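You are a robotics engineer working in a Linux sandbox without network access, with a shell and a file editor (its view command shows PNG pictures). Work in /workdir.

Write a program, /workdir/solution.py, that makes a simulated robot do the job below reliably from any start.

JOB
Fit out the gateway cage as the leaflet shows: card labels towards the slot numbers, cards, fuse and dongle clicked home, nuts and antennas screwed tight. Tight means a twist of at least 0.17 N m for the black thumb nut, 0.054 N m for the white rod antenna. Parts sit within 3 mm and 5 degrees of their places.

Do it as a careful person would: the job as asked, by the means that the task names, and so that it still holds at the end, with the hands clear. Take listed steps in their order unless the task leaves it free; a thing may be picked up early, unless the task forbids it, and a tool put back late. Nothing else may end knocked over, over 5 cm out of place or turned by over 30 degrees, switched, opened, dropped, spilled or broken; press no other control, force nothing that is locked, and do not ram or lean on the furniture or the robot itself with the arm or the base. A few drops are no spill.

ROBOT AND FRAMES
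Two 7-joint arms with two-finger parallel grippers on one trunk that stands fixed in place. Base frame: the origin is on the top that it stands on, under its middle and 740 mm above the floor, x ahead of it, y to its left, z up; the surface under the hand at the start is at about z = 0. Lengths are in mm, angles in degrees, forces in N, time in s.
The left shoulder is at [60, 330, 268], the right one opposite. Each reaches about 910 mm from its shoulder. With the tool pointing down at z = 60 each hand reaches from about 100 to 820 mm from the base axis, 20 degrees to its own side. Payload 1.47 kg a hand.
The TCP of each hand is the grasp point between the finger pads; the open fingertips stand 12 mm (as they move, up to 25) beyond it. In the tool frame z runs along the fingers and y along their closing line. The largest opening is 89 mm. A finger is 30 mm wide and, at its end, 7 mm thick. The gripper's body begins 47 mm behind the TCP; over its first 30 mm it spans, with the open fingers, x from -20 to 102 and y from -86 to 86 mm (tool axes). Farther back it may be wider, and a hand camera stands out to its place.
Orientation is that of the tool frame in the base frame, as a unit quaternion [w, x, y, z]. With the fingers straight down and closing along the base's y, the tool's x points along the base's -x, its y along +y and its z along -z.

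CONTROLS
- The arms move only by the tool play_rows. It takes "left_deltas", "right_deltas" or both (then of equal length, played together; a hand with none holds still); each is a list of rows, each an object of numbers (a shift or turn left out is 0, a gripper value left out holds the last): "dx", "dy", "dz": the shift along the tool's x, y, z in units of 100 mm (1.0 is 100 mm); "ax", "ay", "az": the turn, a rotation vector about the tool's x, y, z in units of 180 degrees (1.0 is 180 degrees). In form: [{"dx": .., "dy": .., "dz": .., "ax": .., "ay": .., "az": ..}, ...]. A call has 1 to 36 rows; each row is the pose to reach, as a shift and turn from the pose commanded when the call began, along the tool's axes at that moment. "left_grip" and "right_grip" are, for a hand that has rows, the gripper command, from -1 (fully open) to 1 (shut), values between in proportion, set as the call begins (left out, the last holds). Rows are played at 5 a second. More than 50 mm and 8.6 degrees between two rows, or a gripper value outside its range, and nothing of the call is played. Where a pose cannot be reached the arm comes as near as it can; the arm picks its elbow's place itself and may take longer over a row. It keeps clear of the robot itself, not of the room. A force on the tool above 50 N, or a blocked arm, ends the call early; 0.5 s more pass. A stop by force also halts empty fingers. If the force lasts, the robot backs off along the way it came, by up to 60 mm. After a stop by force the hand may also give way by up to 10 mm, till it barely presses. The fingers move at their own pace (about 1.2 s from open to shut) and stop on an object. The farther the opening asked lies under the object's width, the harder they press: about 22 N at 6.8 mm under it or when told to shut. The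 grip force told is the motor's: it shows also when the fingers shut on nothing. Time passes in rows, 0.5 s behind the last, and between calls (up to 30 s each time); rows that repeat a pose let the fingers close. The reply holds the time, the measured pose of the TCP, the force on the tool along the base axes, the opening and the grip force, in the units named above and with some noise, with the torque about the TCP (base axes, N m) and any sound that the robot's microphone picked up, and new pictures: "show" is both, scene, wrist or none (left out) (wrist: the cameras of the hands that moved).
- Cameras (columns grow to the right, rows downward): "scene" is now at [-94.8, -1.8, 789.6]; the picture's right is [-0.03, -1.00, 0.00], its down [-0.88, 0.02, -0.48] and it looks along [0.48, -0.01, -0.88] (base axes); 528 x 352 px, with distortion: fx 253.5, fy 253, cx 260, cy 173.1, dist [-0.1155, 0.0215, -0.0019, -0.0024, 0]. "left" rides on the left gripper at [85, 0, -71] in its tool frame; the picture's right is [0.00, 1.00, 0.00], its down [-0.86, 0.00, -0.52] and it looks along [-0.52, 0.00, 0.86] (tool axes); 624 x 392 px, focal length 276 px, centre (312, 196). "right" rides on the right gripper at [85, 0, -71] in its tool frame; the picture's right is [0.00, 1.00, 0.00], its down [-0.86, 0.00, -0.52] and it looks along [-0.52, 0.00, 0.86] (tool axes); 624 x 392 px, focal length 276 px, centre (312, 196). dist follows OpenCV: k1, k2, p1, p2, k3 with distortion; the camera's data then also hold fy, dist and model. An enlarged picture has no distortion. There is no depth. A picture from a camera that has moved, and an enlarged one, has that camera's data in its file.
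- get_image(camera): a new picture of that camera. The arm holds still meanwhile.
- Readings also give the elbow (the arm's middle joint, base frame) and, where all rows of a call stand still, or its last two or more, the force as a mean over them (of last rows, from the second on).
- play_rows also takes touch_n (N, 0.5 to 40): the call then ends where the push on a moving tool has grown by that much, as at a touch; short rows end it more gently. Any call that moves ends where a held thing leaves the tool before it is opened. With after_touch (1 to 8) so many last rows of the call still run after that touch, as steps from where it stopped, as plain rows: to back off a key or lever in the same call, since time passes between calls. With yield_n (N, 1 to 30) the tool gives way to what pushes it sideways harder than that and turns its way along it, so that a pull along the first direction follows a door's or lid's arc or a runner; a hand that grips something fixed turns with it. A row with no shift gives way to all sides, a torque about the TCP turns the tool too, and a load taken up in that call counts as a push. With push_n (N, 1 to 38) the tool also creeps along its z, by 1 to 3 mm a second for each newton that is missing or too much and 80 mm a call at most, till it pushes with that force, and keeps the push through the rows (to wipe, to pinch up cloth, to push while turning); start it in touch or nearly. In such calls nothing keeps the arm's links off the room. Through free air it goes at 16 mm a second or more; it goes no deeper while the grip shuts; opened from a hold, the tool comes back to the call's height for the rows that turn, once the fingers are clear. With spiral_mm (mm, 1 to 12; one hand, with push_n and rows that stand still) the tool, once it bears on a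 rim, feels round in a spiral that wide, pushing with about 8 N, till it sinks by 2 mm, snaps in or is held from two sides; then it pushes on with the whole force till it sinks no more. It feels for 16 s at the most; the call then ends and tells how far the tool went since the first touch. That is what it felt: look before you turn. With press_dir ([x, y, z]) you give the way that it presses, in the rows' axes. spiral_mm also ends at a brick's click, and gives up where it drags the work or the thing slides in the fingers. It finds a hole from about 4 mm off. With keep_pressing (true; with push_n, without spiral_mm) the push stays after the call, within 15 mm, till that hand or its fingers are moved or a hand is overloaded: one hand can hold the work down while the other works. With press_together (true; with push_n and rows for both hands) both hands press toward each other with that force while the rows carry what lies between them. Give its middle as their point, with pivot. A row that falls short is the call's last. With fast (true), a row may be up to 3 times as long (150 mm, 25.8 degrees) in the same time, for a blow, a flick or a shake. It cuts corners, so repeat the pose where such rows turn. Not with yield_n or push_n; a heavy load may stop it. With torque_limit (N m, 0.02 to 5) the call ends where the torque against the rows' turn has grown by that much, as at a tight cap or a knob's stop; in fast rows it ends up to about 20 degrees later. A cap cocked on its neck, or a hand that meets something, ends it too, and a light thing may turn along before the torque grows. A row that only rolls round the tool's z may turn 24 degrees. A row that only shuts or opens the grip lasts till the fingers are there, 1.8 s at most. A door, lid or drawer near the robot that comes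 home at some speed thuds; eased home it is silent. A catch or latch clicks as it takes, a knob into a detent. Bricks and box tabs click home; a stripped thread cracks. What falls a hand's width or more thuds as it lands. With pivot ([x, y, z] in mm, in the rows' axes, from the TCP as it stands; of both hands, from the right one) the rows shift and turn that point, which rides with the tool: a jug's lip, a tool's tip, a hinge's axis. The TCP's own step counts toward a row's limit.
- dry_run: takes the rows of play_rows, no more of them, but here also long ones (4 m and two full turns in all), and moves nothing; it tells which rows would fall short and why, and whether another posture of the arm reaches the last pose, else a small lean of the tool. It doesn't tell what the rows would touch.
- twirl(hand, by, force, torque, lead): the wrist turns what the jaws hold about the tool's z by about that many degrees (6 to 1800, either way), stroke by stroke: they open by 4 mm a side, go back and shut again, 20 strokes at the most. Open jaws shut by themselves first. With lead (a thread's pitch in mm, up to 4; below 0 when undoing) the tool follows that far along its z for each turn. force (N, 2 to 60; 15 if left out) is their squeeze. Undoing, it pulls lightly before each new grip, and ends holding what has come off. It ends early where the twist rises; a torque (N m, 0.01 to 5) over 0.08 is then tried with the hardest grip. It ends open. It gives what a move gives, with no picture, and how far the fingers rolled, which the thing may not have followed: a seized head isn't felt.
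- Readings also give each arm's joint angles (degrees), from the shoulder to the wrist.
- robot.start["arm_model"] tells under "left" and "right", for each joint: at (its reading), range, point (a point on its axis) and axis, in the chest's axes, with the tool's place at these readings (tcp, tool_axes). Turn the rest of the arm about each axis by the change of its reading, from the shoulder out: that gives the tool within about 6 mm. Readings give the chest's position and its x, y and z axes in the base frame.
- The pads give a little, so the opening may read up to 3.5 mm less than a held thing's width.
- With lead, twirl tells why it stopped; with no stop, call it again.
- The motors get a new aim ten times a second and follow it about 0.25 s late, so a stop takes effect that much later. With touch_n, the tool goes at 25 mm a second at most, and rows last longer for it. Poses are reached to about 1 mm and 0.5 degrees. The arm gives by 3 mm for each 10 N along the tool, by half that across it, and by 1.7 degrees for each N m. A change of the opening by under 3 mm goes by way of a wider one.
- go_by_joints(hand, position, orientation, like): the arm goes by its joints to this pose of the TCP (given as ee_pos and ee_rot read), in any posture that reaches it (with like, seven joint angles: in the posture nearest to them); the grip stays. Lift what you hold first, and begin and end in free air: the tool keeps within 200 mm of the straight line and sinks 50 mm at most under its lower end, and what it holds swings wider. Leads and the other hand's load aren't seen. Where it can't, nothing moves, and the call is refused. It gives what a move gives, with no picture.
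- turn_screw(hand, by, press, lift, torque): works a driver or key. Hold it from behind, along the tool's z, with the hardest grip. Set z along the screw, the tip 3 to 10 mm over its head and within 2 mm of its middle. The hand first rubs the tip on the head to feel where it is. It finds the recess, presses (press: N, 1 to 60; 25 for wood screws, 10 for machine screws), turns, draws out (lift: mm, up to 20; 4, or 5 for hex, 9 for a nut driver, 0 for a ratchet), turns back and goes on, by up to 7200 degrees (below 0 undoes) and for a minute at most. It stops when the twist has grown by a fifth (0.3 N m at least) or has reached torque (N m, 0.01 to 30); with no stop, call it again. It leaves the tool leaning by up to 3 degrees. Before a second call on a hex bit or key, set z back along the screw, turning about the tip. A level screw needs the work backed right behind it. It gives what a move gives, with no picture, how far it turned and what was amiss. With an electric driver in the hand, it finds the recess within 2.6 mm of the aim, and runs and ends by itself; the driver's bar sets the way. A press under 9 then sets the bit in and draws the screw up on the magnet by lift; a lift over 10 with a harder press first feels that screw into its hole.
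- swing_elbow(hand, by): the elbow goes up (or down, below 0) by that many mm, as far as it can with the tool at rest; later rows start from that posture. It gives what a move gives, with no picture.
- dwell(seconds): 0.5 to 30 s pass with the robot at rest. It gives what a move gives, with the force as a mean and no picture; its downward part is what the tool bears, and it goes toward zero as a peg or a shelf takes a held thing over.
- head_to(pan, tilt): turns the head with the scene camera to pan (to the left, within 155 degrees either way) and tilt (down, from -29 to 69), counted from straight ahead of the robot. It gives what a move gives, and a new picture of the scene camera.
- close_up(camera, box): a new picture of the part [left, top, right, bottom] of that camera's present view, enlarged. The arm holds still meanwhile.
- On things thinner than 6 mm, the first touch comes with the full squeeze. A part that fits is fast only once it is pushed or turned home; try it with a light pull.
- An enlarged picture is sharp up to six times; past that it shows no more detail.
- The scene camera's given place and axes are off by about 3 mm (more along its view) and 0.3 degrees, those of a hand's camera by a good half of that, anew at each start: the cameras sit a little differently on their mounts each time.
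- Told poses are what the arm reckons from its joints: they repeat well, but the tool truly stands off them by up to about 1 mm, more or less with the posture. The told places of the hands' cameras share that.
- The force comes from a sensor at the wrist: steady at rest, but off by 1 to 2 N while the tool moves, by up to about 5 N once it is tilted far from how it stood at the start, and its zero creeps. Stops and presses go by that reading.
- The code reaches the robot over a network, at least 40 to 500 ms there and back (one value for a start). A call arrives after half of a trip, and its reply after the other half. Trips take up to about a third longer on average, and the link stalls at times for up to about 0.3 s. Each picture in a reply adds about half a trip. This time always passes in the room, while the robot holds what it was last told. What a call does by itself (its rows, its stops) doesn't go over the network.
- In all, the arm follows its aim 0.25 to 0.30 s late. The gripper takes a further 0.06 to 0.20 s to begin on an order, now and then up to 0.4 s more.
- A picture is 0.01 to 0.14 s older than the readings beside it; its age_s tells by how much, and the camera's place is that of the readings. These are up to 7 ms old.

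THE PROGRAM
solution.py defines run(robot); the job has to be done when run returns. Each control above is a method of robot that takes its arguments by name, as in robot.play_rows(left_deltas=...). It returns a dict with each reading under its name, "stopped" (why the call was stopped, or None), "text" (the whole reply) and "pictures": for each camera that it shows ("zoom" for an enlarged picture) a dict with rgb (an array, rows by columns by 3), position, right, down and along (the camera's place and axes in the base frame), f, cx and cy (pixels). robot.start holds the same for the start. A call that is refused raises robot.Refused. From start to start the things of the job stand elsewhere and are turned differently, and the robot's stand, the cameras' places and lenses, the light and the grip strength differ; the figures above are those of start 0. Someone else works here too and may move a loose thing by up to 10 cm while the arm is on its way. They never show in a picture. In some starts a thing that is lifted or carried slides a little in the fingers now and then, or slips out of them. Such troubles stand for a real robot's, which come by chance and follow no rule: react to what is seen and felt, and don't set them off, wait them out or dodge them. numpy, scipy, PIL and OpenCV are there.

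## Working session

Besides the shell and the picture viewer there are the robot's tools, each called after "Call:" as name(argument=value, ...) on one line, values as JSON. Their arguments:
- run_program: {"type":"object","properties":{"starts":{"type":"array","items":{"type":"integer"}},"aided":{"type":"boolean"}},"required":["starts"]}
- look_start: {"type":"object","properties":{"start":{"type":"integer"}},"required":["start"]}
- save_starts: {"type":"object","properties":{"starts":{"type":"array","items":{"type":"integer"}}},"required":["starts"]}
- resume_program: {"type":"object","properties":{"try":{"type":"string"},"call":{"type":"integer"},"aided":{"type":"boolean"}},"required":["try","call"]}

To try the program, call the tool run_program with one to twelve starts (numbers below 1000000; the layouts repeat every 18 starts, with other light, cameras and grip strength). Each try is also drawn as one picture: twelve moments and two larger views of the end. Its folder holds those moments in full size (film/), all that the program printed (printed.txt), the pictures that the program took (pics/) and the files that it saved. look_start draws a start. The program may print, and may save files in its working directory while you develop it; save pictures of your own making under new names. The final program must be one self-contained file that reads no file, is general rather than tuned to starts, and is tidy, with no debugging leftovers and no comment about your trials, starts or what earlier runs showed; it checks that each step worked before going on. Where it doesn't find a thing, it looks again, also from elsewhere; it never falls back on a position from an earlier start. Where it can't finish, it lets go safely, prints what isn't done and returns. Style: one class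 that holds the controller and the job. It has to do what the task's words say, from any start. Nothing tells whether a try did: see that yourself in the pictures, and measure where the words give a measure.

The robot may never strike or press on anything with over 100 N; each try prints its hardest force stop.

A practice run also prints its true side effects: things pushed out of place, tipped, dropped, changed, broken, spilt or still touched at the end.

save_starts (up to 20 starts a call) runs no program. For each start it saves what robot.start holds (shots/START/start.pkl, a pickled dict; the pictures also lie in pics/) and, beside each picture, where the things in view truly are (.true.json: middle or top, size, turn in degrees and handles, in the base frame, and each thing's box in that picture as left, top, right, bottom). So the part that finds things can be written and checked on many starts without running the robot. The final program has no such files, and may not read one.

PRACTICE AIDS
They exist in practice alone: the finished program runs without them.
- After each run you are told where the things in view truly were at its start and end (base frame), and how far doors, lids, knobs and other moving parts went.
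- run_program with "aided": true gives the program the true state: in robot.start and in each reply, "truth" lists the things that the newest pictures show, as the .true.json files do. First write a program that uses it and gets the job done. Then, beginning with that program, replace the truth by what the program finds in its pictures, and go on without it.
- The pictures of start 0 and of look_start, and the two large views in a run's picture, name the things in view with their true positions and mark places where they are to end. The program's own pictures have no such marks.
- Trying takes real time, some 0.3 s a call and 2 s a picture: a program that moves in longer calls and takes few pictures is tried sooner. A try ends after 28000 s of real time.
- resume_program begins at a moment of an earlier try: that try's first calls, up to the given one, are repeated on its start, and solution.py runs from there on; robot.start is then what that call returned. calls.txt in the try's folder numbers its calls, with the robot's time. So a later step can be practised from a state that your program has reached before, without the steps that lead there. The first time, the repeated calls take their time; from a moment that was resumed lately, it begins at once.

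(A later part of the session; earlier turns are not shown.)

```bash
cd /workdir; cat src/40_handling.py src/10_class.py
```

```text
    # ------------------------------------------------------------ choosing grasps

    def seat_of(self, thing):
        return self.cage.pose @ thing.seat

    def fitting_cost(self, hand, thing, grasps, widths):
        """How awkward it is to set a thing into its seat with each grasp; infinite where it can't be done."""
        tools = self.seat_of(thing) @ like_turns(thing.kind, 45)[:, None] @ grasps
        others = self.surroundings(thing)
        room = np.array([gap(hands_at(turned, widths, 7), others, 4) for turned in tools])
        cost = np.where(room > 0.8, 3 * (4 - room), np.inf)
        free = tools[room > 0.8]
        cost[room > 0.8] += self.postures(hand, np.array([free, shift(z=110) @ free]))[1].max(0).min(-1)
        return cost.min(0)

    def final_costs(self, hand, thing):
        """The same for all the grasps that a thing has."""
        grasps = grasps_of(thing.kind)
        cost, index = grasps.final.copy(), np.flatnonzero(np.isfinite(grasps.final))
        cost[index] += self.fitting_cost(hand, thing, grasps.poses[index], grasps.width[index])
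        return np.resize(cost, len(grasps.poses))

    def pick_options(self, thing):
        """Ways to grasp a thing with either hand, best first by the cost of all that has to follow."""
        grasps, others, found = grasps_of(thing.kind), self.surroundings(thing), []
        finals = {hand: self.final_costs(hand, thing) for hand in HANDS}
        tools = thing.pose @ grasps.poses
        cost = grasps.cost + 0.008 * slant(tools) ** 2
        for failed in thing.failed:
            cost += 40 * np.exp(-np.add(*apart(failed, tools)) / 20)
        least = cost + np.minimum(np.minimum(*finals.values()), HANDOVER + 15)
        order = np.flatnonzero(slant(tools) < 62)
        order = order[np.argsort(least[order])]
        stroke = turn(Z, np.arange(0, 151 if thing.kind in TIGHT and self.in_line(thing) else 1, 25))
        load = joined([hand_boxes(16), *moved(stroke[1:] @ shift(z=20), grown(hand_boxes(16)[-5:], [3, 3, 25]))])
        for first in range(0, len(order), 600):
            index = order[first:first + 600]
            if found and found[0].cost < least[index[0]] + 20:
                break
            spares = np.array([14, 6])
            room = np.array([gap(hands_at(tools[index], grasps.width[index], spare, 25), others, 5) for spare in spares])
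            cramped = np.where(room > 0.7, (5 - room) ** 2 + 14 - spares[:, None], np.inf)
            free = np.isfinite(cramped.min(0))
            index, spare, cramped = index[free], spares[cramped.argmin(0)[free]], cramped.min(0)[free]
            before = tools[index] @ shift(z=-STANDOFF)
            chains = np.stack([shift(z=np.maximum(CRUISE + 35 - before[:, Z, 3], 25)) @ before, tools[index],
                               shift(z=max(CRUISE - foot(thing.shape, thing.pose), 50)) @ tools[index]], 1)
            chains = np.hstack([chains, tools[index, None] @ stroke[2::2]])
            for hand in HANDS if len(index) else ():
                onward = finals[hand][index]
                if not self.in_line(thing):
                    passing = passing_costs(grasps, index[onward > HANDOVER], finals[OTHER[hand]])[index]
                    onward = np.minimum(onward, np.minimum(HANDOVER + passing, REGRASP))
                for option in itertools.islice(self.options(hand, chains, cost[index] + cramped + onward, load), 40):
                    option.grasp = one_grasp(grasps, index[option.index], spare[option.index])
                    found.append(option)
            found.sort(key=lambda option: option.cost)
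        return found

    def second_grasps(self, giver):
        """The best grasps, each from another direction, that a held thing leaves free for the other hand to fit it with."""
        held = self.held[giver]
        grasps = grasps_of(held.thing.kind)
        cost = grasps.cost + self.final_costs(OTHER[giver], held.thing)
        index = np.flatnonzero(np.isfinite(cost))
        cost[index] += sharing_costs(grasps, index, inv(held.mount), held.width)
        index = np.argsort(cost)[:np.isfinite(cost).sum()]
        firsts = np.unique(grasps.poses[index, :3, :3].round(1) + 0.0, axis=0, return_index=True)[1]
        return [Record(**vars(one_grasp(grasps, k, 10)), cost=cost[k]) for k in index[np.sort(firsts)][:8]]

    def meetings(self, giver):
        """Yields postures in which both hands can be at the held thing, low over a clear part of the table."""
        taker, held, grasps = OTHER[giver], self.held[giver], self.second_grasps(giver)
        fixed = joined([self.surroundings(), CLUTTER])
        spots = np.array([shift(x, y, z) for x in (220, 290, 360, 430) for y in range(-200, 201, 100) for z in (190, 250)])
        over_cage = 120 - gap(moved(spots, boxes((-1, 1, -1, 1, -300, 0))), moved(self.cage.pose, CAGE.solid), 120)
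        aims = np.array([turn(Z, heading + (-90 if giver == "left" else 90)) @ turn(Y, 90 + dip) @ turn(Z, roll)
                         for heading in (-35, 0, 35) for dip in (25, 45, 65) for roll in range(0, 360, 30)])
        tools = (spots[:, None] @ aims).reshape(-1, 4, 4)
        cost = self.postures(giver, tools)[1].min(-1) + np.repeat(0.2 * over_cage + 0.1 * spots[:, Z, 3], len(aims))
        cost[lowest_point(moved(tools, self.load_boxes(giver))) < CRUISE - 8] = np.inf
        index = np.argsort(cost)[:1000]
        takes = (tools[index] @ held.mount)[:, None] @ np.array([grasp.pose for grasp in grasps]).reshape(-1, 4, 4)
        cost = cost[index, None] + self.postures(taker, takes)[1].min(-1) + [grasp.cost for grasp in grasps]
        for flat in np.argsort(cost, axis=None)[:min(np.isfinite(cost).sum(), 300)]:
            i, k = np.unravel_index(flat, cost.shape)
            give, take = tools[index[i]], takes[i, k]
            giving = next(self.options(giver, np.array([[give, give @ shift(z=-60)]])), None)
            if giving:
                around = joined([fixed, self.arm_boxes(giver, giving.joints[0])[0]])
                chain = np.array([[take @ shift(z=-50), take]])
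                taking = next(self.options(taker, chain, 0, hand_boxes(grasps[k].opening), around), None)
                if taking:
                    yield giving, taking, grasps[k]

    def ready_to_fit(self, hand):
        held = self.held[hand]
        grasp = inv(held.mount)
        return (slant(grasp) < (20 if held.thing.kind in TIGHT else 52)
                and self.fitting_cost(hand, held.thing, (grasp @ shift(z=-0.8))[None], held.width)[0] < np.inf)

    # ------------------------------------------------------------ picking up, handing over, putting down

    def grasp(self, thing, views):
        """Takes hold of a thing where the views show it; gives the hand, or None if there is no way to it."""
        for option in self.pick_options(thing)[:80:8]:
            hand, grasp = option.hand, option.grasp
            self.park(OTHER[hand])
            self.grip(hand, grasp.opening)
            if self.travel(hand, option.joints[0]):
                thing.failed.append(thing.pose @ grasp.pose)
                self.insist(self.glide(hand, thing.pose @ grasp.pose @ shift(z=-STANDOFF), pace=10, touch_n=8))
                self.last_look(hand, thing, views)
                self.seize(hand, thing, grasp)
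                thing.failed.pop()
                return hand
        return None

    def last_look(self, hand, thing, views):
        """Makes sure, from just before a grasp, that the thing is still where the views showed it."""
        view, before = self.view_thing(hand, thing, any_colour=True), thing.pose
        thing.pose = self.judge(thing, views + [view], (3, 3, 3, 3, 3, 3), (2, 1, 0.5)).pose
        result = self.judge(thing, [view], (0.5, 0.5, 0.5, 0.5, 0.5, 0.5), (1, 0.5, 0.3))
        if result.total > 30 and result.score < 0.3 or max(apart(before, result.pose)) > 15:
            raise RuntimeError(f"the {thing.name} has moved")
        thing.pose = result.pose

    def seize(self, hand, thing, grasp):
        goal = thing.pose @ grasp.pose
        self.insist(self.glide(hand, goal @ shift(z=8 - STANDOFF), touch_n=8))
        idle = self.force(hand)[Z]
        stopped = self.glide(hand, goal, pace=3, touch_n=5)["stopped"]
        if max(apart(self.tool(hand), goal)) > 3:
            self.draw_back(hand, STANDOFF)
            raise RuntimeError(f"the fingers didn't get round the {thing.name}")
        if stopped:
            self.draw_back(hand, 1)
        elif apart(self.tool(hand), goal)[0] > 0.5:
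            self.glide(hand, goal)
        self.grip(hand, 0)
        if not max(grasp.width - 4, EMPTY) < self.opening(hand) < max(grasp.width + 2.5, 7):
            self.grip(hand, grasp.opening)
            self.draw_back(hand, STANDOFF)
            raise RuntimeError(f"the fingers missed the {thing.name}")
        error = untwist(inv(self.tool(hand)) @ goal) * [1, 0, 1, 0, 1, 0]
        self.held[hand] = Record(thing=thing, mount=twist(error) @ inv(grasp.settled), width=grasp.width, idle=idle)

    def draw_back(self, hand, distance):
        self.glide(hand, self.tool(hand) @ shift(z=-distance), pace=10)

    def let_go(self, hand, back):
        """Opens the fingers a little and draws them back along themselves."""
        held, self.held[hand] = self.held[hand], None
        held.thing.pose = self.tool(hand) @ held.mount
        self.grip(hand, held.width + 8)
        self.draw_back(hand, back)

    def lift(self, hand):
        """Lifts what a hand has grasped; if it is wedged in a tray, the other hand holds that down."""
        held, start = self.held[hand], self.tool(hand)
        held.thing.lifted = True
        self.glide(hand, shift(z=20) @ start, pace=4, touch_n=4)
        wedged = held.idle - self.force(hand)[Z] > HEAVIEST and self.hold_tray_down(hand, start)
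        self.insist(self.glide(hand, shift(z=40) @ start, pace=4, touch_n=30))
        if wedged:
            self.draw_back(OTHER[hand], 150)
            self.park(OTHER[hand])
        self.rise(hand)
        self.check_hold(hand)

    def hold_tray_down(self, lifter, start):
        """Sets a lifted thing back, and the other hand's fingertips on the tray beside it; tells whether it did."""
        hand, thing = OTHER[lifter], self.held[lifter].thing
        spots = shift(*np.mgrid[-105:106:15, -105:106:15], 16).reshape(-1, 4, 4)
        spots = [tray.pose @ spots for tray in self.trays if tray.pose is not None
                 and gap(moved(thing.pose, thing.shape.solid)[None], moved(tray.pose, tray.shape.solid))[0] < 3]
        if not spots:
            return False
        self.glide(lifter, start, pace=4, touch_n=8)
        away = norm(spots[0][:, :2, 3] - middle_of(thing)[:2])
        aims = np.array([turn(Z, heading) @ turn(Y, 180 - tilt) @ turn(Z, roll) @ shift(z=-fingertip(0))
                         for heading in range(0, 360, 45) for tilt in (20, 40) for roll in (0, 90, 270)])
        tools, away = np.vstack(spots[0][:, None] @ aims), np.repeat(away, len(aims))
        others = joined([self.surroundings(), *[moved(shift(z=z) @ start, self.load_boxes(lifter)) for z in (0, 45)]])
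        free = np.concatenate([gap(hands_at(some, 0, 0, 50), others, 5) for some in np.array_split(tools, 8)]) > 1.5
        self.grip(hand, 0)
        chains = np.stack([tools[free] @ shift(z=-150), tools[free]], 1)
        option = self.take_up(self.options(hand, chains, 0.5 * away[free], obstacles=self.airspace(hand)))
        if option:
            self.insist(self.glide(hand, option.poses[1], pace=10, touch_n=6))
            self.glide(hand, shift(z=-15) @ option.poses[1], pace=2, touch_n=5)
        return bool(option)

    def check_hold(self, hand):
        """Sees how a thing now sits in the fingers, in which it may have slid downhill and swung."""
        held = self.held[hand]
        thing = held.thing
        thing.pose = self.tool(hand) @ held.mount
        held.view = self.view_thing(hand, thing, 8, any_colour=True)
        tool, others = self.tool(hand), self.surroundings(part="opaque")
        proof = evidence(thing.shape, [held.view])
        downhill = shift(z=fingertip(held.width) - 8) @ turn(Y, np.degrees(np.arctan2(-tool[Z, X], -tool[Z, Z])))

        def attempt(slide, across, scales):
            mount = downhill @ slide @ inv(downhill) @ held.mount
            return fit(thing.shape, tool @ mount, proof, others, (across, 0.3, 2, 0.7, 5, 2), scales, 1500, inv(mount) @ downhill)

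        best = attempt(np.eye(4), 0.05 if thing.kind in SMALL else 1, (1.5, 0.7, 0.3, 0.2))
        if best.score < 0.7:
            slides = [shift(z=z) @ turn(Y, angle) for z in (0, 5, 10) for angle in (0, -8, 8, -18, 18, -30, 30)]
            best = max([best] + [attempt(slide, 0.5, (4, 2, 1, 0.5, 0.2)) for slide in slides],
                       key=lambda result: result.score + 0.08 * (result is best))
        if best.score < 0.4:
            raise RuntimeError(f"the {thing.name} isn't in the fingers as it should be")
        thing.pose = self.right_way_round(thing, best.pose, proof, others)
        held.mount = inv(tool) @ thing.pose

    def hand_over(self, giver):
        """Passes a thing to the other hand, in a grasp to fit it with; gives that hand."""
        taker, thing = OTHER[giver], self.held[giver].thing
        for giving, taking, grasp in itertools.islice(self.meetings(giver), 0, 20, 5):
            if self.travel(giver, giving.joints[0]):
                self.grip(taker, grasp.opening)
                if self.travel(taker, taking.joints[0]):
                    break
        else:
            raise RuntimeError(f"the {thing.name} has to be grasped anew")
        self.check_hold(giver)
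        self.insist(self.glide(taker, thing.pose @ grasp.pose @ shift(z=-STANDOFF), touch_n=8))
        self.last_look(taker, thing, [self.held[giver].view])
        self.seize(taker, thing, grasp)
        self.let_go(giver, 60)
        self.park(giver)
        self.check_hold(taker)
        return taker

    def put_down(self, hand):
        """Sets the held thing down on a clear part of the table, in the way of resting that is nearest to hand."""
        held = self.held[hand]
        shape, load, others = held.thing.shape, self.load_boxes(hand), self.surroundings()[1:]
        leans = np.vstack([turn(Y, side * tilt) @ like_turns(held.thing.kind)
                           for tilt, _ in rests(held.thing.kind)[0] for side in SIDES]) @ inv(held.mount)
        lean = leans[slant(leans).argmin()]
        lean = twist([0, 0, 0, *unit(np.cross(lean[:3, Z], [0, 0, -1])) * np.radians(max(slant(lean) - 35, 0))]) @ lean
        lean = shift(*-placed(lean @ held.mount, shape.centre[None])[0, :2], -lowest_point(moved(lean, load))) @ lean
        low, high = self.table
        x, y, yaw = (values.ravel() for values in np.meshgrid(
            np.arange(low[X] + 140, high[X] - 200, 25), np.arange(low[Y] + 290, high[Y] - 290, 25), range(0, 360, 90)))
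        tools = shift(x, y) @ turn(Z, yaw) @ lean
        room = gap(moved(tools, load), others, 60)
        tools, room = tools[room > 8], room[room > 8]
        self.park(OTHER[hand])
        option = self.take_up(self.options(hand, np.stack([shift(z=CRUISE) @ tools, tools], 1), 2 * (60 - room)))
        if not option:
            raise RuntimeError(f"there is no place to put the {held.thing.name} down")
        self.set_down(hand)

    def set_down(self, hand):
        """Lowers the held thing till it touches, and lets go of it."""
        on_table = shift(z=-lowest_point(moved(self.tool(hand), self.load_boxes(hand)))) @ self.tool(hand)
        if not self.glide(hand, shift(z=10) @ on_table, pace=6, touch_n=5)["stopped"]:
            self.glide(hand, shift(z=-15) @ on_table, pace=1.5, touch_n=3)
        self.let_go(hand, STANDOFF)
        self.rise(hand)

    def move_aside(self, thing):
        hand = self.grasp(thing, self.locate(thing))
        if hand:
            self.lift(hand)
            self.put_down(hand)
        return bool(hand)

    def neighbours(self, thing, lift):
        """The loose parts with how near they come to a thing that is lifted that much, the nearest first."""
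        body = moved(shift(z=lift) @ thing.pose, thing.shape.opaque)[None]
        return sorted(((gap(body, moved(other.pose, other.shape.opaque))[0], other) for other in self.steps
                       if other.pose is not None and other is not thing), key=lambda pair: pair[0])


# ---------------------------------------------------------------- the job

PLATES = CAGE_TOP + 2.4
STANDOFF = 35.0             # from where the fingers go straight in to a grasp
HANDOVER, REGRASP = 35, 200  # what a handover, and putting down to grasp anew, cost beside a posture's strain
SURE = 0.5                  # the merit of a fit that needs no closer look
FAIR, FAIR_IF_SMALL = 0.33, 0.44  # merits that count as found in a close look
HEAVIEST = 2.0              # N; a thing that pulls harder on the hand is caught on something
ATTEMPTS = 11


class CageFitter:
    def __init__(self, robot):
        self.robot, self.state, self.random = robot, dict(robot.start), np.random.default_rng(0)
        self.arms, self.held, self.things = {}, dict.fromkeys(HANDS), []
        for hand in HANDS:
            arm = robot.start["arm_model"][hand]
            sign = np.sign(arm["axis"][0][Z])
            self.arms[hand] = Record(shoulder=np.add(arm["point"][0], robot.start["chest position"]),
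                                     limits=np.array(arm["range"]), signs=np.array([sign, 1] * 3 + [sign]),
                                     camera_error=np.eye(4), gains=None)
        self.room, self.table, self.cage_moved = None, None, False
        self.cage = self.add("cage")
        self.trays = [self.add("tray") for _ in range(2)]
        self.steps = self.leaflet_steps()

    def add(self, kind, seat=None, name=None):
        """Adds a thing to look for; seat is its place in the cage's frame."""
        self.things.append(Record(kind=kind, name=name or kind, shape=SHAPES[kind], seat=seat, pose=None,
                                  entry=ENTRY.get(kind, CAGE_DEPTH), facing=0.0, tries=0, failed=[],
                                  lifted=False, clicked=False, fitted=False))
        return self.things[-1]

    def leaflet_steps(self):
        cards = ((2, "green"), (1, "red"), (4, "black"), (3, "yellow"), (7, "orange"), (6, "blue"), (5, "green"))
        slots = dict(enumerate(SLOTS, 1))
        return [self.add("fan", shift(-77, 0, CAGE_TOP)), self.add("filter", shift(-97, 0, CAGE_TOP)),
                *[self.add(f"{colour} card", shift(slots[n], 0, CAGE_TOP), f"{colour} card of slot {n}") for n, colour in cards],
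                self.add("lock bar", shift(0, STUDS[0][Y], PLATES + 0.3)),
                *[self.add("nut", shift(*stud, PLATES + 8.7), f"nut {n}") for n, stud in enumerate(STUDS, 1)],
                self.add("fuse", shift(slots[1], SOCKET_Y, PLATES)), self.add("dongle", shift(slots[4], SOCKET_Y, PLATES)),
                *[self.add("antenna", shift(slots[n], SOCKET_Y, CAGE_TOP + 5.5), f"antenna of slot {n}") for n in (3, 7)]]

    def say(self, text):
        print(f"{self.state['time']:6.0f} s  {text}")
```

```bash
cd /workdir; cat src/50_fitting.py src/09_grasps.py
```

```text
    # ------------------------------------------------------------ fitting the parts

    def nearest_seat(self, thing):
        """A thing's seat, turned the way that is nearest to how the thing now stands."""
        seat = self.seat_of(thing)
        if thing.kind in ROUND:
            local = levelled(inv(seat) @ thing.pose)
            return seat @ shift(*-local[:2, 3]) @ local
        seats = seat @ like_turns(thing.kind)
        return seats[apart(thing.pose, seats)[1].argmin()]

    def in_line(self, thing):
        """Whether a thing is already on its way into its seat."""
        error = untwist(inv(self.nearest_seat(thing)) @ thing.pose)
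        return norm(error[:2]) < 3 and np.degrees(norm(error[3:])) < 5 and -4 < error[Z] < thing.entry - 1

    def height(self, hand):
        """How high the held thing stands over its seat."""
        held = self.held[hand]
        return (inv(self.seat_of(held.thing)) @ self.tool(hand) @ held.mount)[Z, 3]

    def tool_for(self, hand, height):
        """The tool's pose that holds the thing at a height over its seat."""
        held = self.held[hand]
        held.thing.pose = self.tool(hand) @ held.mount
        return self.nearest_seat(held.thing) @ shift(z=height) @ inv(held.mount)

    def lower(self, hand, height, **options):
        """Takes the held thing straight to a height over its seat."""
        return self.glide(hand, shift(z=height - self.height(hand)) @ self.tool(hand), **options)

    def press(self, hand, force, **options):
        """Presses straight down."""
        return self.play(hand, np.zeros((4, 6)), push_n=force, press_dir=(-self.tool(hand)[Z, :3]).tolist(), **options)

    def sight_cage(self, hand):
        """Sees anew, past the held thing, where the cage stands."""
        view, held = self.view_thing(hand, self.cage), self.held[hand]
        view.blockers = joined([view.blockers, moved(self.tool(hand) @ held.mount, grown(held.thing.shape.solid, 1))])
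        result = self.judge(self.cage, [view], (3, 3, 0.2, 0.05, 0.05, 3), (2, 1, 0.5, 0.25))
        self.cage_moved = result.score < 0.35
        if self.cage_moved:
            raise RuntimeError("the cage isn't where it was")
        self.cage.pose = levelled(result.pose)

    def carry_over(self, hand):
        """Carries the held thing to high over its seat."""
        held = self.held[hand]
        tools = self.seat_of(held.thing) @ like_turns(held.thing.kind) @ inv(held.mount)
        room = gap(hands_at(tools, held.width, 8), self.surroundings(), 4)
        tools, room = tools[room > 0], room[room > 0]
        lift = np.maximum(CRUISE - lowest_point(moved(tools, self.load_boxes(hand))), held.thing.entry + 20)
        self.park(OTHER[hand])
        self.rise(hand)
        if not self.take_up(self.options(hand, np.stack([shift(z=lift) @ tools, tools], 1), 10 * (4 - room))):
            raise RuntimeError(f"there is no way to the seat of the {held.thing.name}")

    def line_up(self, hand):
        """Brings the held thing to just over its seat, by sight."""
        entry = self.held[hand].thing.entry
        self.carry_over(hand)
        for _ in range(5):
            self.check_hold(hand)
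            self.sight_cage(hand)
            goal = self.tool_for(hand, entry + 4)
            distance, angle = apart(self.tool(hand), goal)
            if angle > 20:
                self.carry_over(hand)
            elif max(distance, angle) > 1.5:
                self.insist(self.glide(hand, goal, pace=8, touch_n=6))
            else:
                self.settle(hand, goal)
                return
        raise RuntimeError(f"the {self.held[hand].thing.name} couldn't be lined up")

    def enter(self, hand):
        """Lowers the held thing into its guides, or onto its stud, feeling for the way if it meets a rim."""
        thing = self.held[hand].thing
        thing.clicked = False
        self.lower(hand, thing.entry - 9, pace=1.5, touch_n=4)
        if self.height(hand) > thing.entry - (7 if thing.entry > 20 else 3):
            self.press(hand, 8, spiral_mm=3.5)
        if self.height(hand) > thing.entry - (7 if thing.entry > 20 else 1):
            raise RuntimeError(f"the {thing.name} didn't find its way in")

    def push_home(self, hand):
        """Presses the held thing into its seat, harder each time till it has clicked or lies on it."""
        thing = self.held[hand].thing
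        self.lower(hand, 0, pace=4, touch_n=7)
        for force in (6, 12, 17, 22, 26, 30, 36):
            self.press(hand, force)
            home = self.height(hand) < 2 and (thing.clicked or thing.kind in UNLATCHED)
            if home:
                break
        self.press(hand, 1)
        if not (home or thing.clicked):
            raise RuntimeError(f"the {thing.name} didn't go home")
        self.let_go(hand, 25)

    def screw_tight(self, hand):
        """Turns the thing that stands on its thread till the twist is well over what counts as tight."""
        held = self.held[hand]
        thing = held.thing
        self.press(hand, 3)
        self.held[hand] = None
        for _ in range(6):
            reason = self.call("twirl", hand=hand, by=1800, lead=PITCH[thing.kind], torque=1.3 * TIGHT[thing.kind])["stopped"]
            thing.pose = self.tool(hand) @ held.mount
            if reason:
                break
        self.grip(hand, held.width + 8)
        self.draw_back(hand, 25)
        if "torque asked for" not in str(reason):
            raise RuntimeError(f"the {thing.name} didn't come tight")

    def confirm(self, hand, thing):
        """Sees that a thing sits in its place; from then on it is part of the cage."""
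        self.rise(hand)
        view = self.view_thing(hand, thing, 25)
        thing.pose = seat = self.nearest_seat(thing)
        result = self.judge(thing, [view], (1, 1, 3, 1, 1, 1), (2, 1, 0.5, 0.3))
        distance, angle = apart(seat, result.pose)
        if result.score < 0.3 or distance > 2.5 or angle > 4:
            raise RuntimeError(f"the {thing.name} doesn't sit in its place")
        self.cage.shape = combined(self.cage.shape, thing.shape, inv(self.cage.pose) @ seat)
        thing.pose, thing.fitted = None, True

    def pick_up(self, thing):
        """Finds and grasps a thing, clearing other parts out of its way; gives the hand."""
        views = self.locate(thing)
        for room, other in self.neighbours(thing, 6):
            if room < 0 and middle_of(other)[Z] > middle_of(thing)[Z] and self.move_aside(other):
                views = self.locate(thing)
        hand = self.grasp(thing, views)
        if not hand:
            any(self.move_aside(other) for room, other in self.neighbours(thing, 0) if room < 25)
            raise RuntimeError(f"there was no way to grasp the {thing.name}")
        return hand

    def fit_part(self, thing):
        thing.tries += 1
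        if self.cage_moved or thing.tries % 4 == 0:
            self.search_table()
        hand = self.pick_up(thing)
        if not self.in_line(thing):
            self.lift(hand)
            if not self.ready_to_fit(hand):
                hand = self.hand_over(hand)
            self.line_up(hand)
            self.enter(hand)
            if thing.kind in TIGHT:
                self.press(hand, 2)
                self.let_go(hand, 25)
                self.rise(hand)
                hand = self.pick_up(thing)
                if not self.in_line(thing):
                    raise RuntimeError(f"the {thing.name} didn't stay on its thread")
        if thing.kind in TIGHT:
            self.screw_tight(hand)
        else:
            self.push_home(hand)
        self.confirm(hand, thing)

    def free_hands(self):
        """After a mishap: lifts both hands and puts down what they hold, at the worst right where it is."""
        for unload in (self.put_down, self.put_down, self.set_down):
            for hand in sorted(HANDS, key=lambda hand: self.held[hand] is not None):
                try:
                    if unload != self.set_down:
                        self.rise(hand)
                    if self.held[hand]:
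                        unload(hand)
                except (RuntimeError, self.robot.Refused) as trouble:
                    self.say(trouble)

    def persist(self, action, *arguments):
        """Tries an action till it goes through; tells whether it did."""
        for _ in range(ATTEMPTS):
            try:
                action(*arguments)
                return True
            except (RuntimeError, self.robot.Refused) as trouble:
                self.say(trouble)
                self.free_hands()
        return False

    def work(self):
        if self.persist(self.take_stock):
            for thing in self.steps:
                if not (thing.fitted or self.persist(self.fit_part, thing)):
                    break
                self.say(f"the {thing.name} is fitted")
        for hand in HANDS:
            self.persist(self.park, hand)
        missing = [thing.name for thing in self.steps if not thing.fitted]
        self.say("not done: " + ", ".join(missing) if missing else "the cage is fitted out")


def run(robot):
    CageFitter(robot).work()


# ---------------------------------------------------------------- ways to hold the things

def handhold(frame, width, half, cost=0.0, least=90.0):
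    """Two opposite faces. The fingers close along the frame's y and best come along its z."""
    return Record(frame=frame, width=width, half=half, cost=cost, least=least)


def handholds(kind):
    above, beside = turn(X, 180), turn(Y, 90) @ turn(Z, 90)
    if kind in ROUND:
        middle, width, half = {"nut": (11.5, 23.7, 6.5), "fuse": (23, 14, 11), "antenna": (33, 12.6, 31)}[kind]
        return [handhold(shift(z=middle) @ above, width, (4, half), least=50)]
    if kind == "dongle":
        return [handhold(shift(z=27) @ turn(Z, 90) @ above, 9, (8, 17)), handhold(shift(z=27) @ above, 18, (4, 17), 8, 55)]
    if kind == "lock bar":
        return [handhold(shift(x, 0, 4.3) @ turn(X, roll), width, (15, half), 0.4 * abs(x), 150)
                for x in (-45, 0, 45) for roll, width, half in ((180, 14.2, 4.3), (90, 8.6, 7.1))]
    middle, width = (1.2, 2.4) if "card" in kind else (-33, 70.4) if kind == "fan" else (-34.2, 67.5)
    return [handhold(shift(z=11.5) @ above, 30, (4.5 if kind == "filter" else 6, 8.5), least=70),
            *[handhold(shift(0, 42 * end, middle) @ beside, width, (14, 4.6 if kind == "filter" else 11.5),
                       20 * (end > 0 and "card" in kind)) for end in SIDES]]


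def hands_at(tools, widths, spare, back=0.0):
    """Boxes of hands at tool poses, shut on the widths, opened by spare, and so drawn back."""
    widths, index = np.unique(np.broadcast_to(widths, len(tools)), return_inverse=True)
    opened = [hand_boxes(min(width + spare, WIDE_OPEN)) for width in widths]
    swept = [joined([finger_boxes(width)[::5], hand] + [moved(shift(z=-back), hand)] * (back > 0))
             for width, hand in zip(widths, opened)]
    return moved(tools, np.array(swept)[index])


@functools.cache
def grasps_of(kind):
    """The tool poses in a thing's frame whose pads cover enough of a handhold.

    Each has a width, a cost and a further cost as the grasp that fits the thing. A thin plate may
    be pinched askew: it settles between the pads as it is lifted. The grasps of a round thing
    repeat, turned about its axis, after the first distinct ones.
    """
    rows = []
    for hold in handholds(kind):
        angle, side, depth = (values.ravel() for values in np.meshgrid(
            np.arange(-180, 180, 15), (0, -4, 4, -8, 8, -13, 13, -19, 19, -26, 26), (5.5, 7, 8.5, 10, 12, 14, 17, 20)))
        face = np.array([(x, 0, z) for x in spread(hold.half[0], 0.5) for z in spread(hold.half[1], 0.5)])
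        local = placed(inv(turn(Y, angle) @ shift(side)), face)
        along = np.where(abs(local[..., X]) < 15, local[..., Z], 1e3)
        tips = along.min(1) - 0.25 + depth
        area = 0.25 * (along < np.minimum(tips, 99)[:, None]).sum(1)
        angle, side, depth, tips, area = (values[area >= hold.least] for values in (angle, side, depth, tips, area))
        pads, to_tcp = hold.frame @ turn(Y, angle) @ shift(side, 0, tips - 4), shift(z=4 - fingertip(hold.width))
        cost = hold.cost + 30 * hold.least / np.minimum(area, 2.6 * hold.least) + 0.2 * abs(side) + 0.05 * depth
        lean = np.where(hold.frame[Z, Z] < -0.9, abs(angle), 180)
        final = np.where(lean + abs(side) == 0 if kind in TIGHT else lean <= 45, 0.035 * lean ** 2, np.inf)
        for skew, flip in itertools.product((0, -12, 12, -22, 22) if hold.width < 5 else (0,), turn(Z, [0, 180])):
            poses = pads @ turn(X, skew) @ to_tcp @ flip
            free = gap(hands_at(poses, hold.width + 6 + abs(skew) / 3, 8 - abs(skew) / 3), SHAPES[kind].solid) > 1.3
            rows.append([values[free] for values in (poses, pads @ to_tcp @ flip, np.full(len(cost), hold.width),
                                                     cost + 2.5 * abs(skew), final)])
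    poses, settled, width, cost, final = map(np.concatenate, zip(*rows))
    spins = turn(Z, np.arange(0, 180, 15 if kind in ROUND else 180))[:, None]
    return Record(poses=np.vstack(spins @ poses), settled=np.vstack(spins @ settled), width=np.tile(width, len(spins)),
                  cost=np.tile(cost, len(spins)), final=final)


def one_grasp(grasps, index, spare):
    return Record(pose=grasps.poses[index], settled=grasps.settled[index], width=grasps.width[index],
                  opening=min(grasps.width[index] + spare, WIDE_OPEN))


def sharing_costs(grasps, index, pose, width):
    """How cramped some grasps are by another hand's grasp of the same thing; infinite where they clash."""
    cost = np.full(len(index), np.inf)
    across = grasps.poses[index, :3, Z] @ pose[:3, Z] < 0.55
    if across.any():
        room = gap(hands_at(grasps.poses[index[across]], grasps.width[index[across]], 10), hands_at(pose[None], width, 8)[0], 5)
        cost[across] = np.where(room > 1, (5 - room) ** 2, np.inf)
    return cost


def passing_costs(grasps, index, finals):
    """What it costs, from some grasps, for the other hand to take the thing in one of its final grasps."""
    cost, finals = np.full(len(finals), np.inf), finals + grasps.cost
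    order = np.argsort(finals)[:np.isfinite(finals).sum()]
    for k in order[np.unique(np.geomspace(1, len(order), 40).astype(int)) - 1] if len(order) else ():
        index = index[cost[index] > finals[k] + 5]
        cost[index] = np.minimum(cost[index], finals[k] + sharing_costs(grasps, index, grasps.poses[k], grasps.width[k]))
    return cost


def like_turns(kind, step=15):
    """The turns about its own z that leave a thing the same."""
    return turn(Z, np.arange(0, 360, step if kind in ROUND else 360 if "card" in kind else 180))


def slant(tools):
    """How far tools point from straight down."""
    return np.degrees(np.arccos(np.clip(-tools[..., Z, Z], -1, 1)))


def lowest_point(solid):
    return (solid[..., Z, 3] - dot(abs(solid[..., Z, :3]), solid[..., 4])).min(-1)


def middle_of(thing):
    return placed(thing.pose, thing.shape.centre[None])[0]


def levelled(pose):
    return shift(*pose[:2, 3]) @ turn(Z, np.degrees(np.arctan2(pose[Y, X] - pose[X, Y], pose[X, X] + pose[Y, Y])))
```

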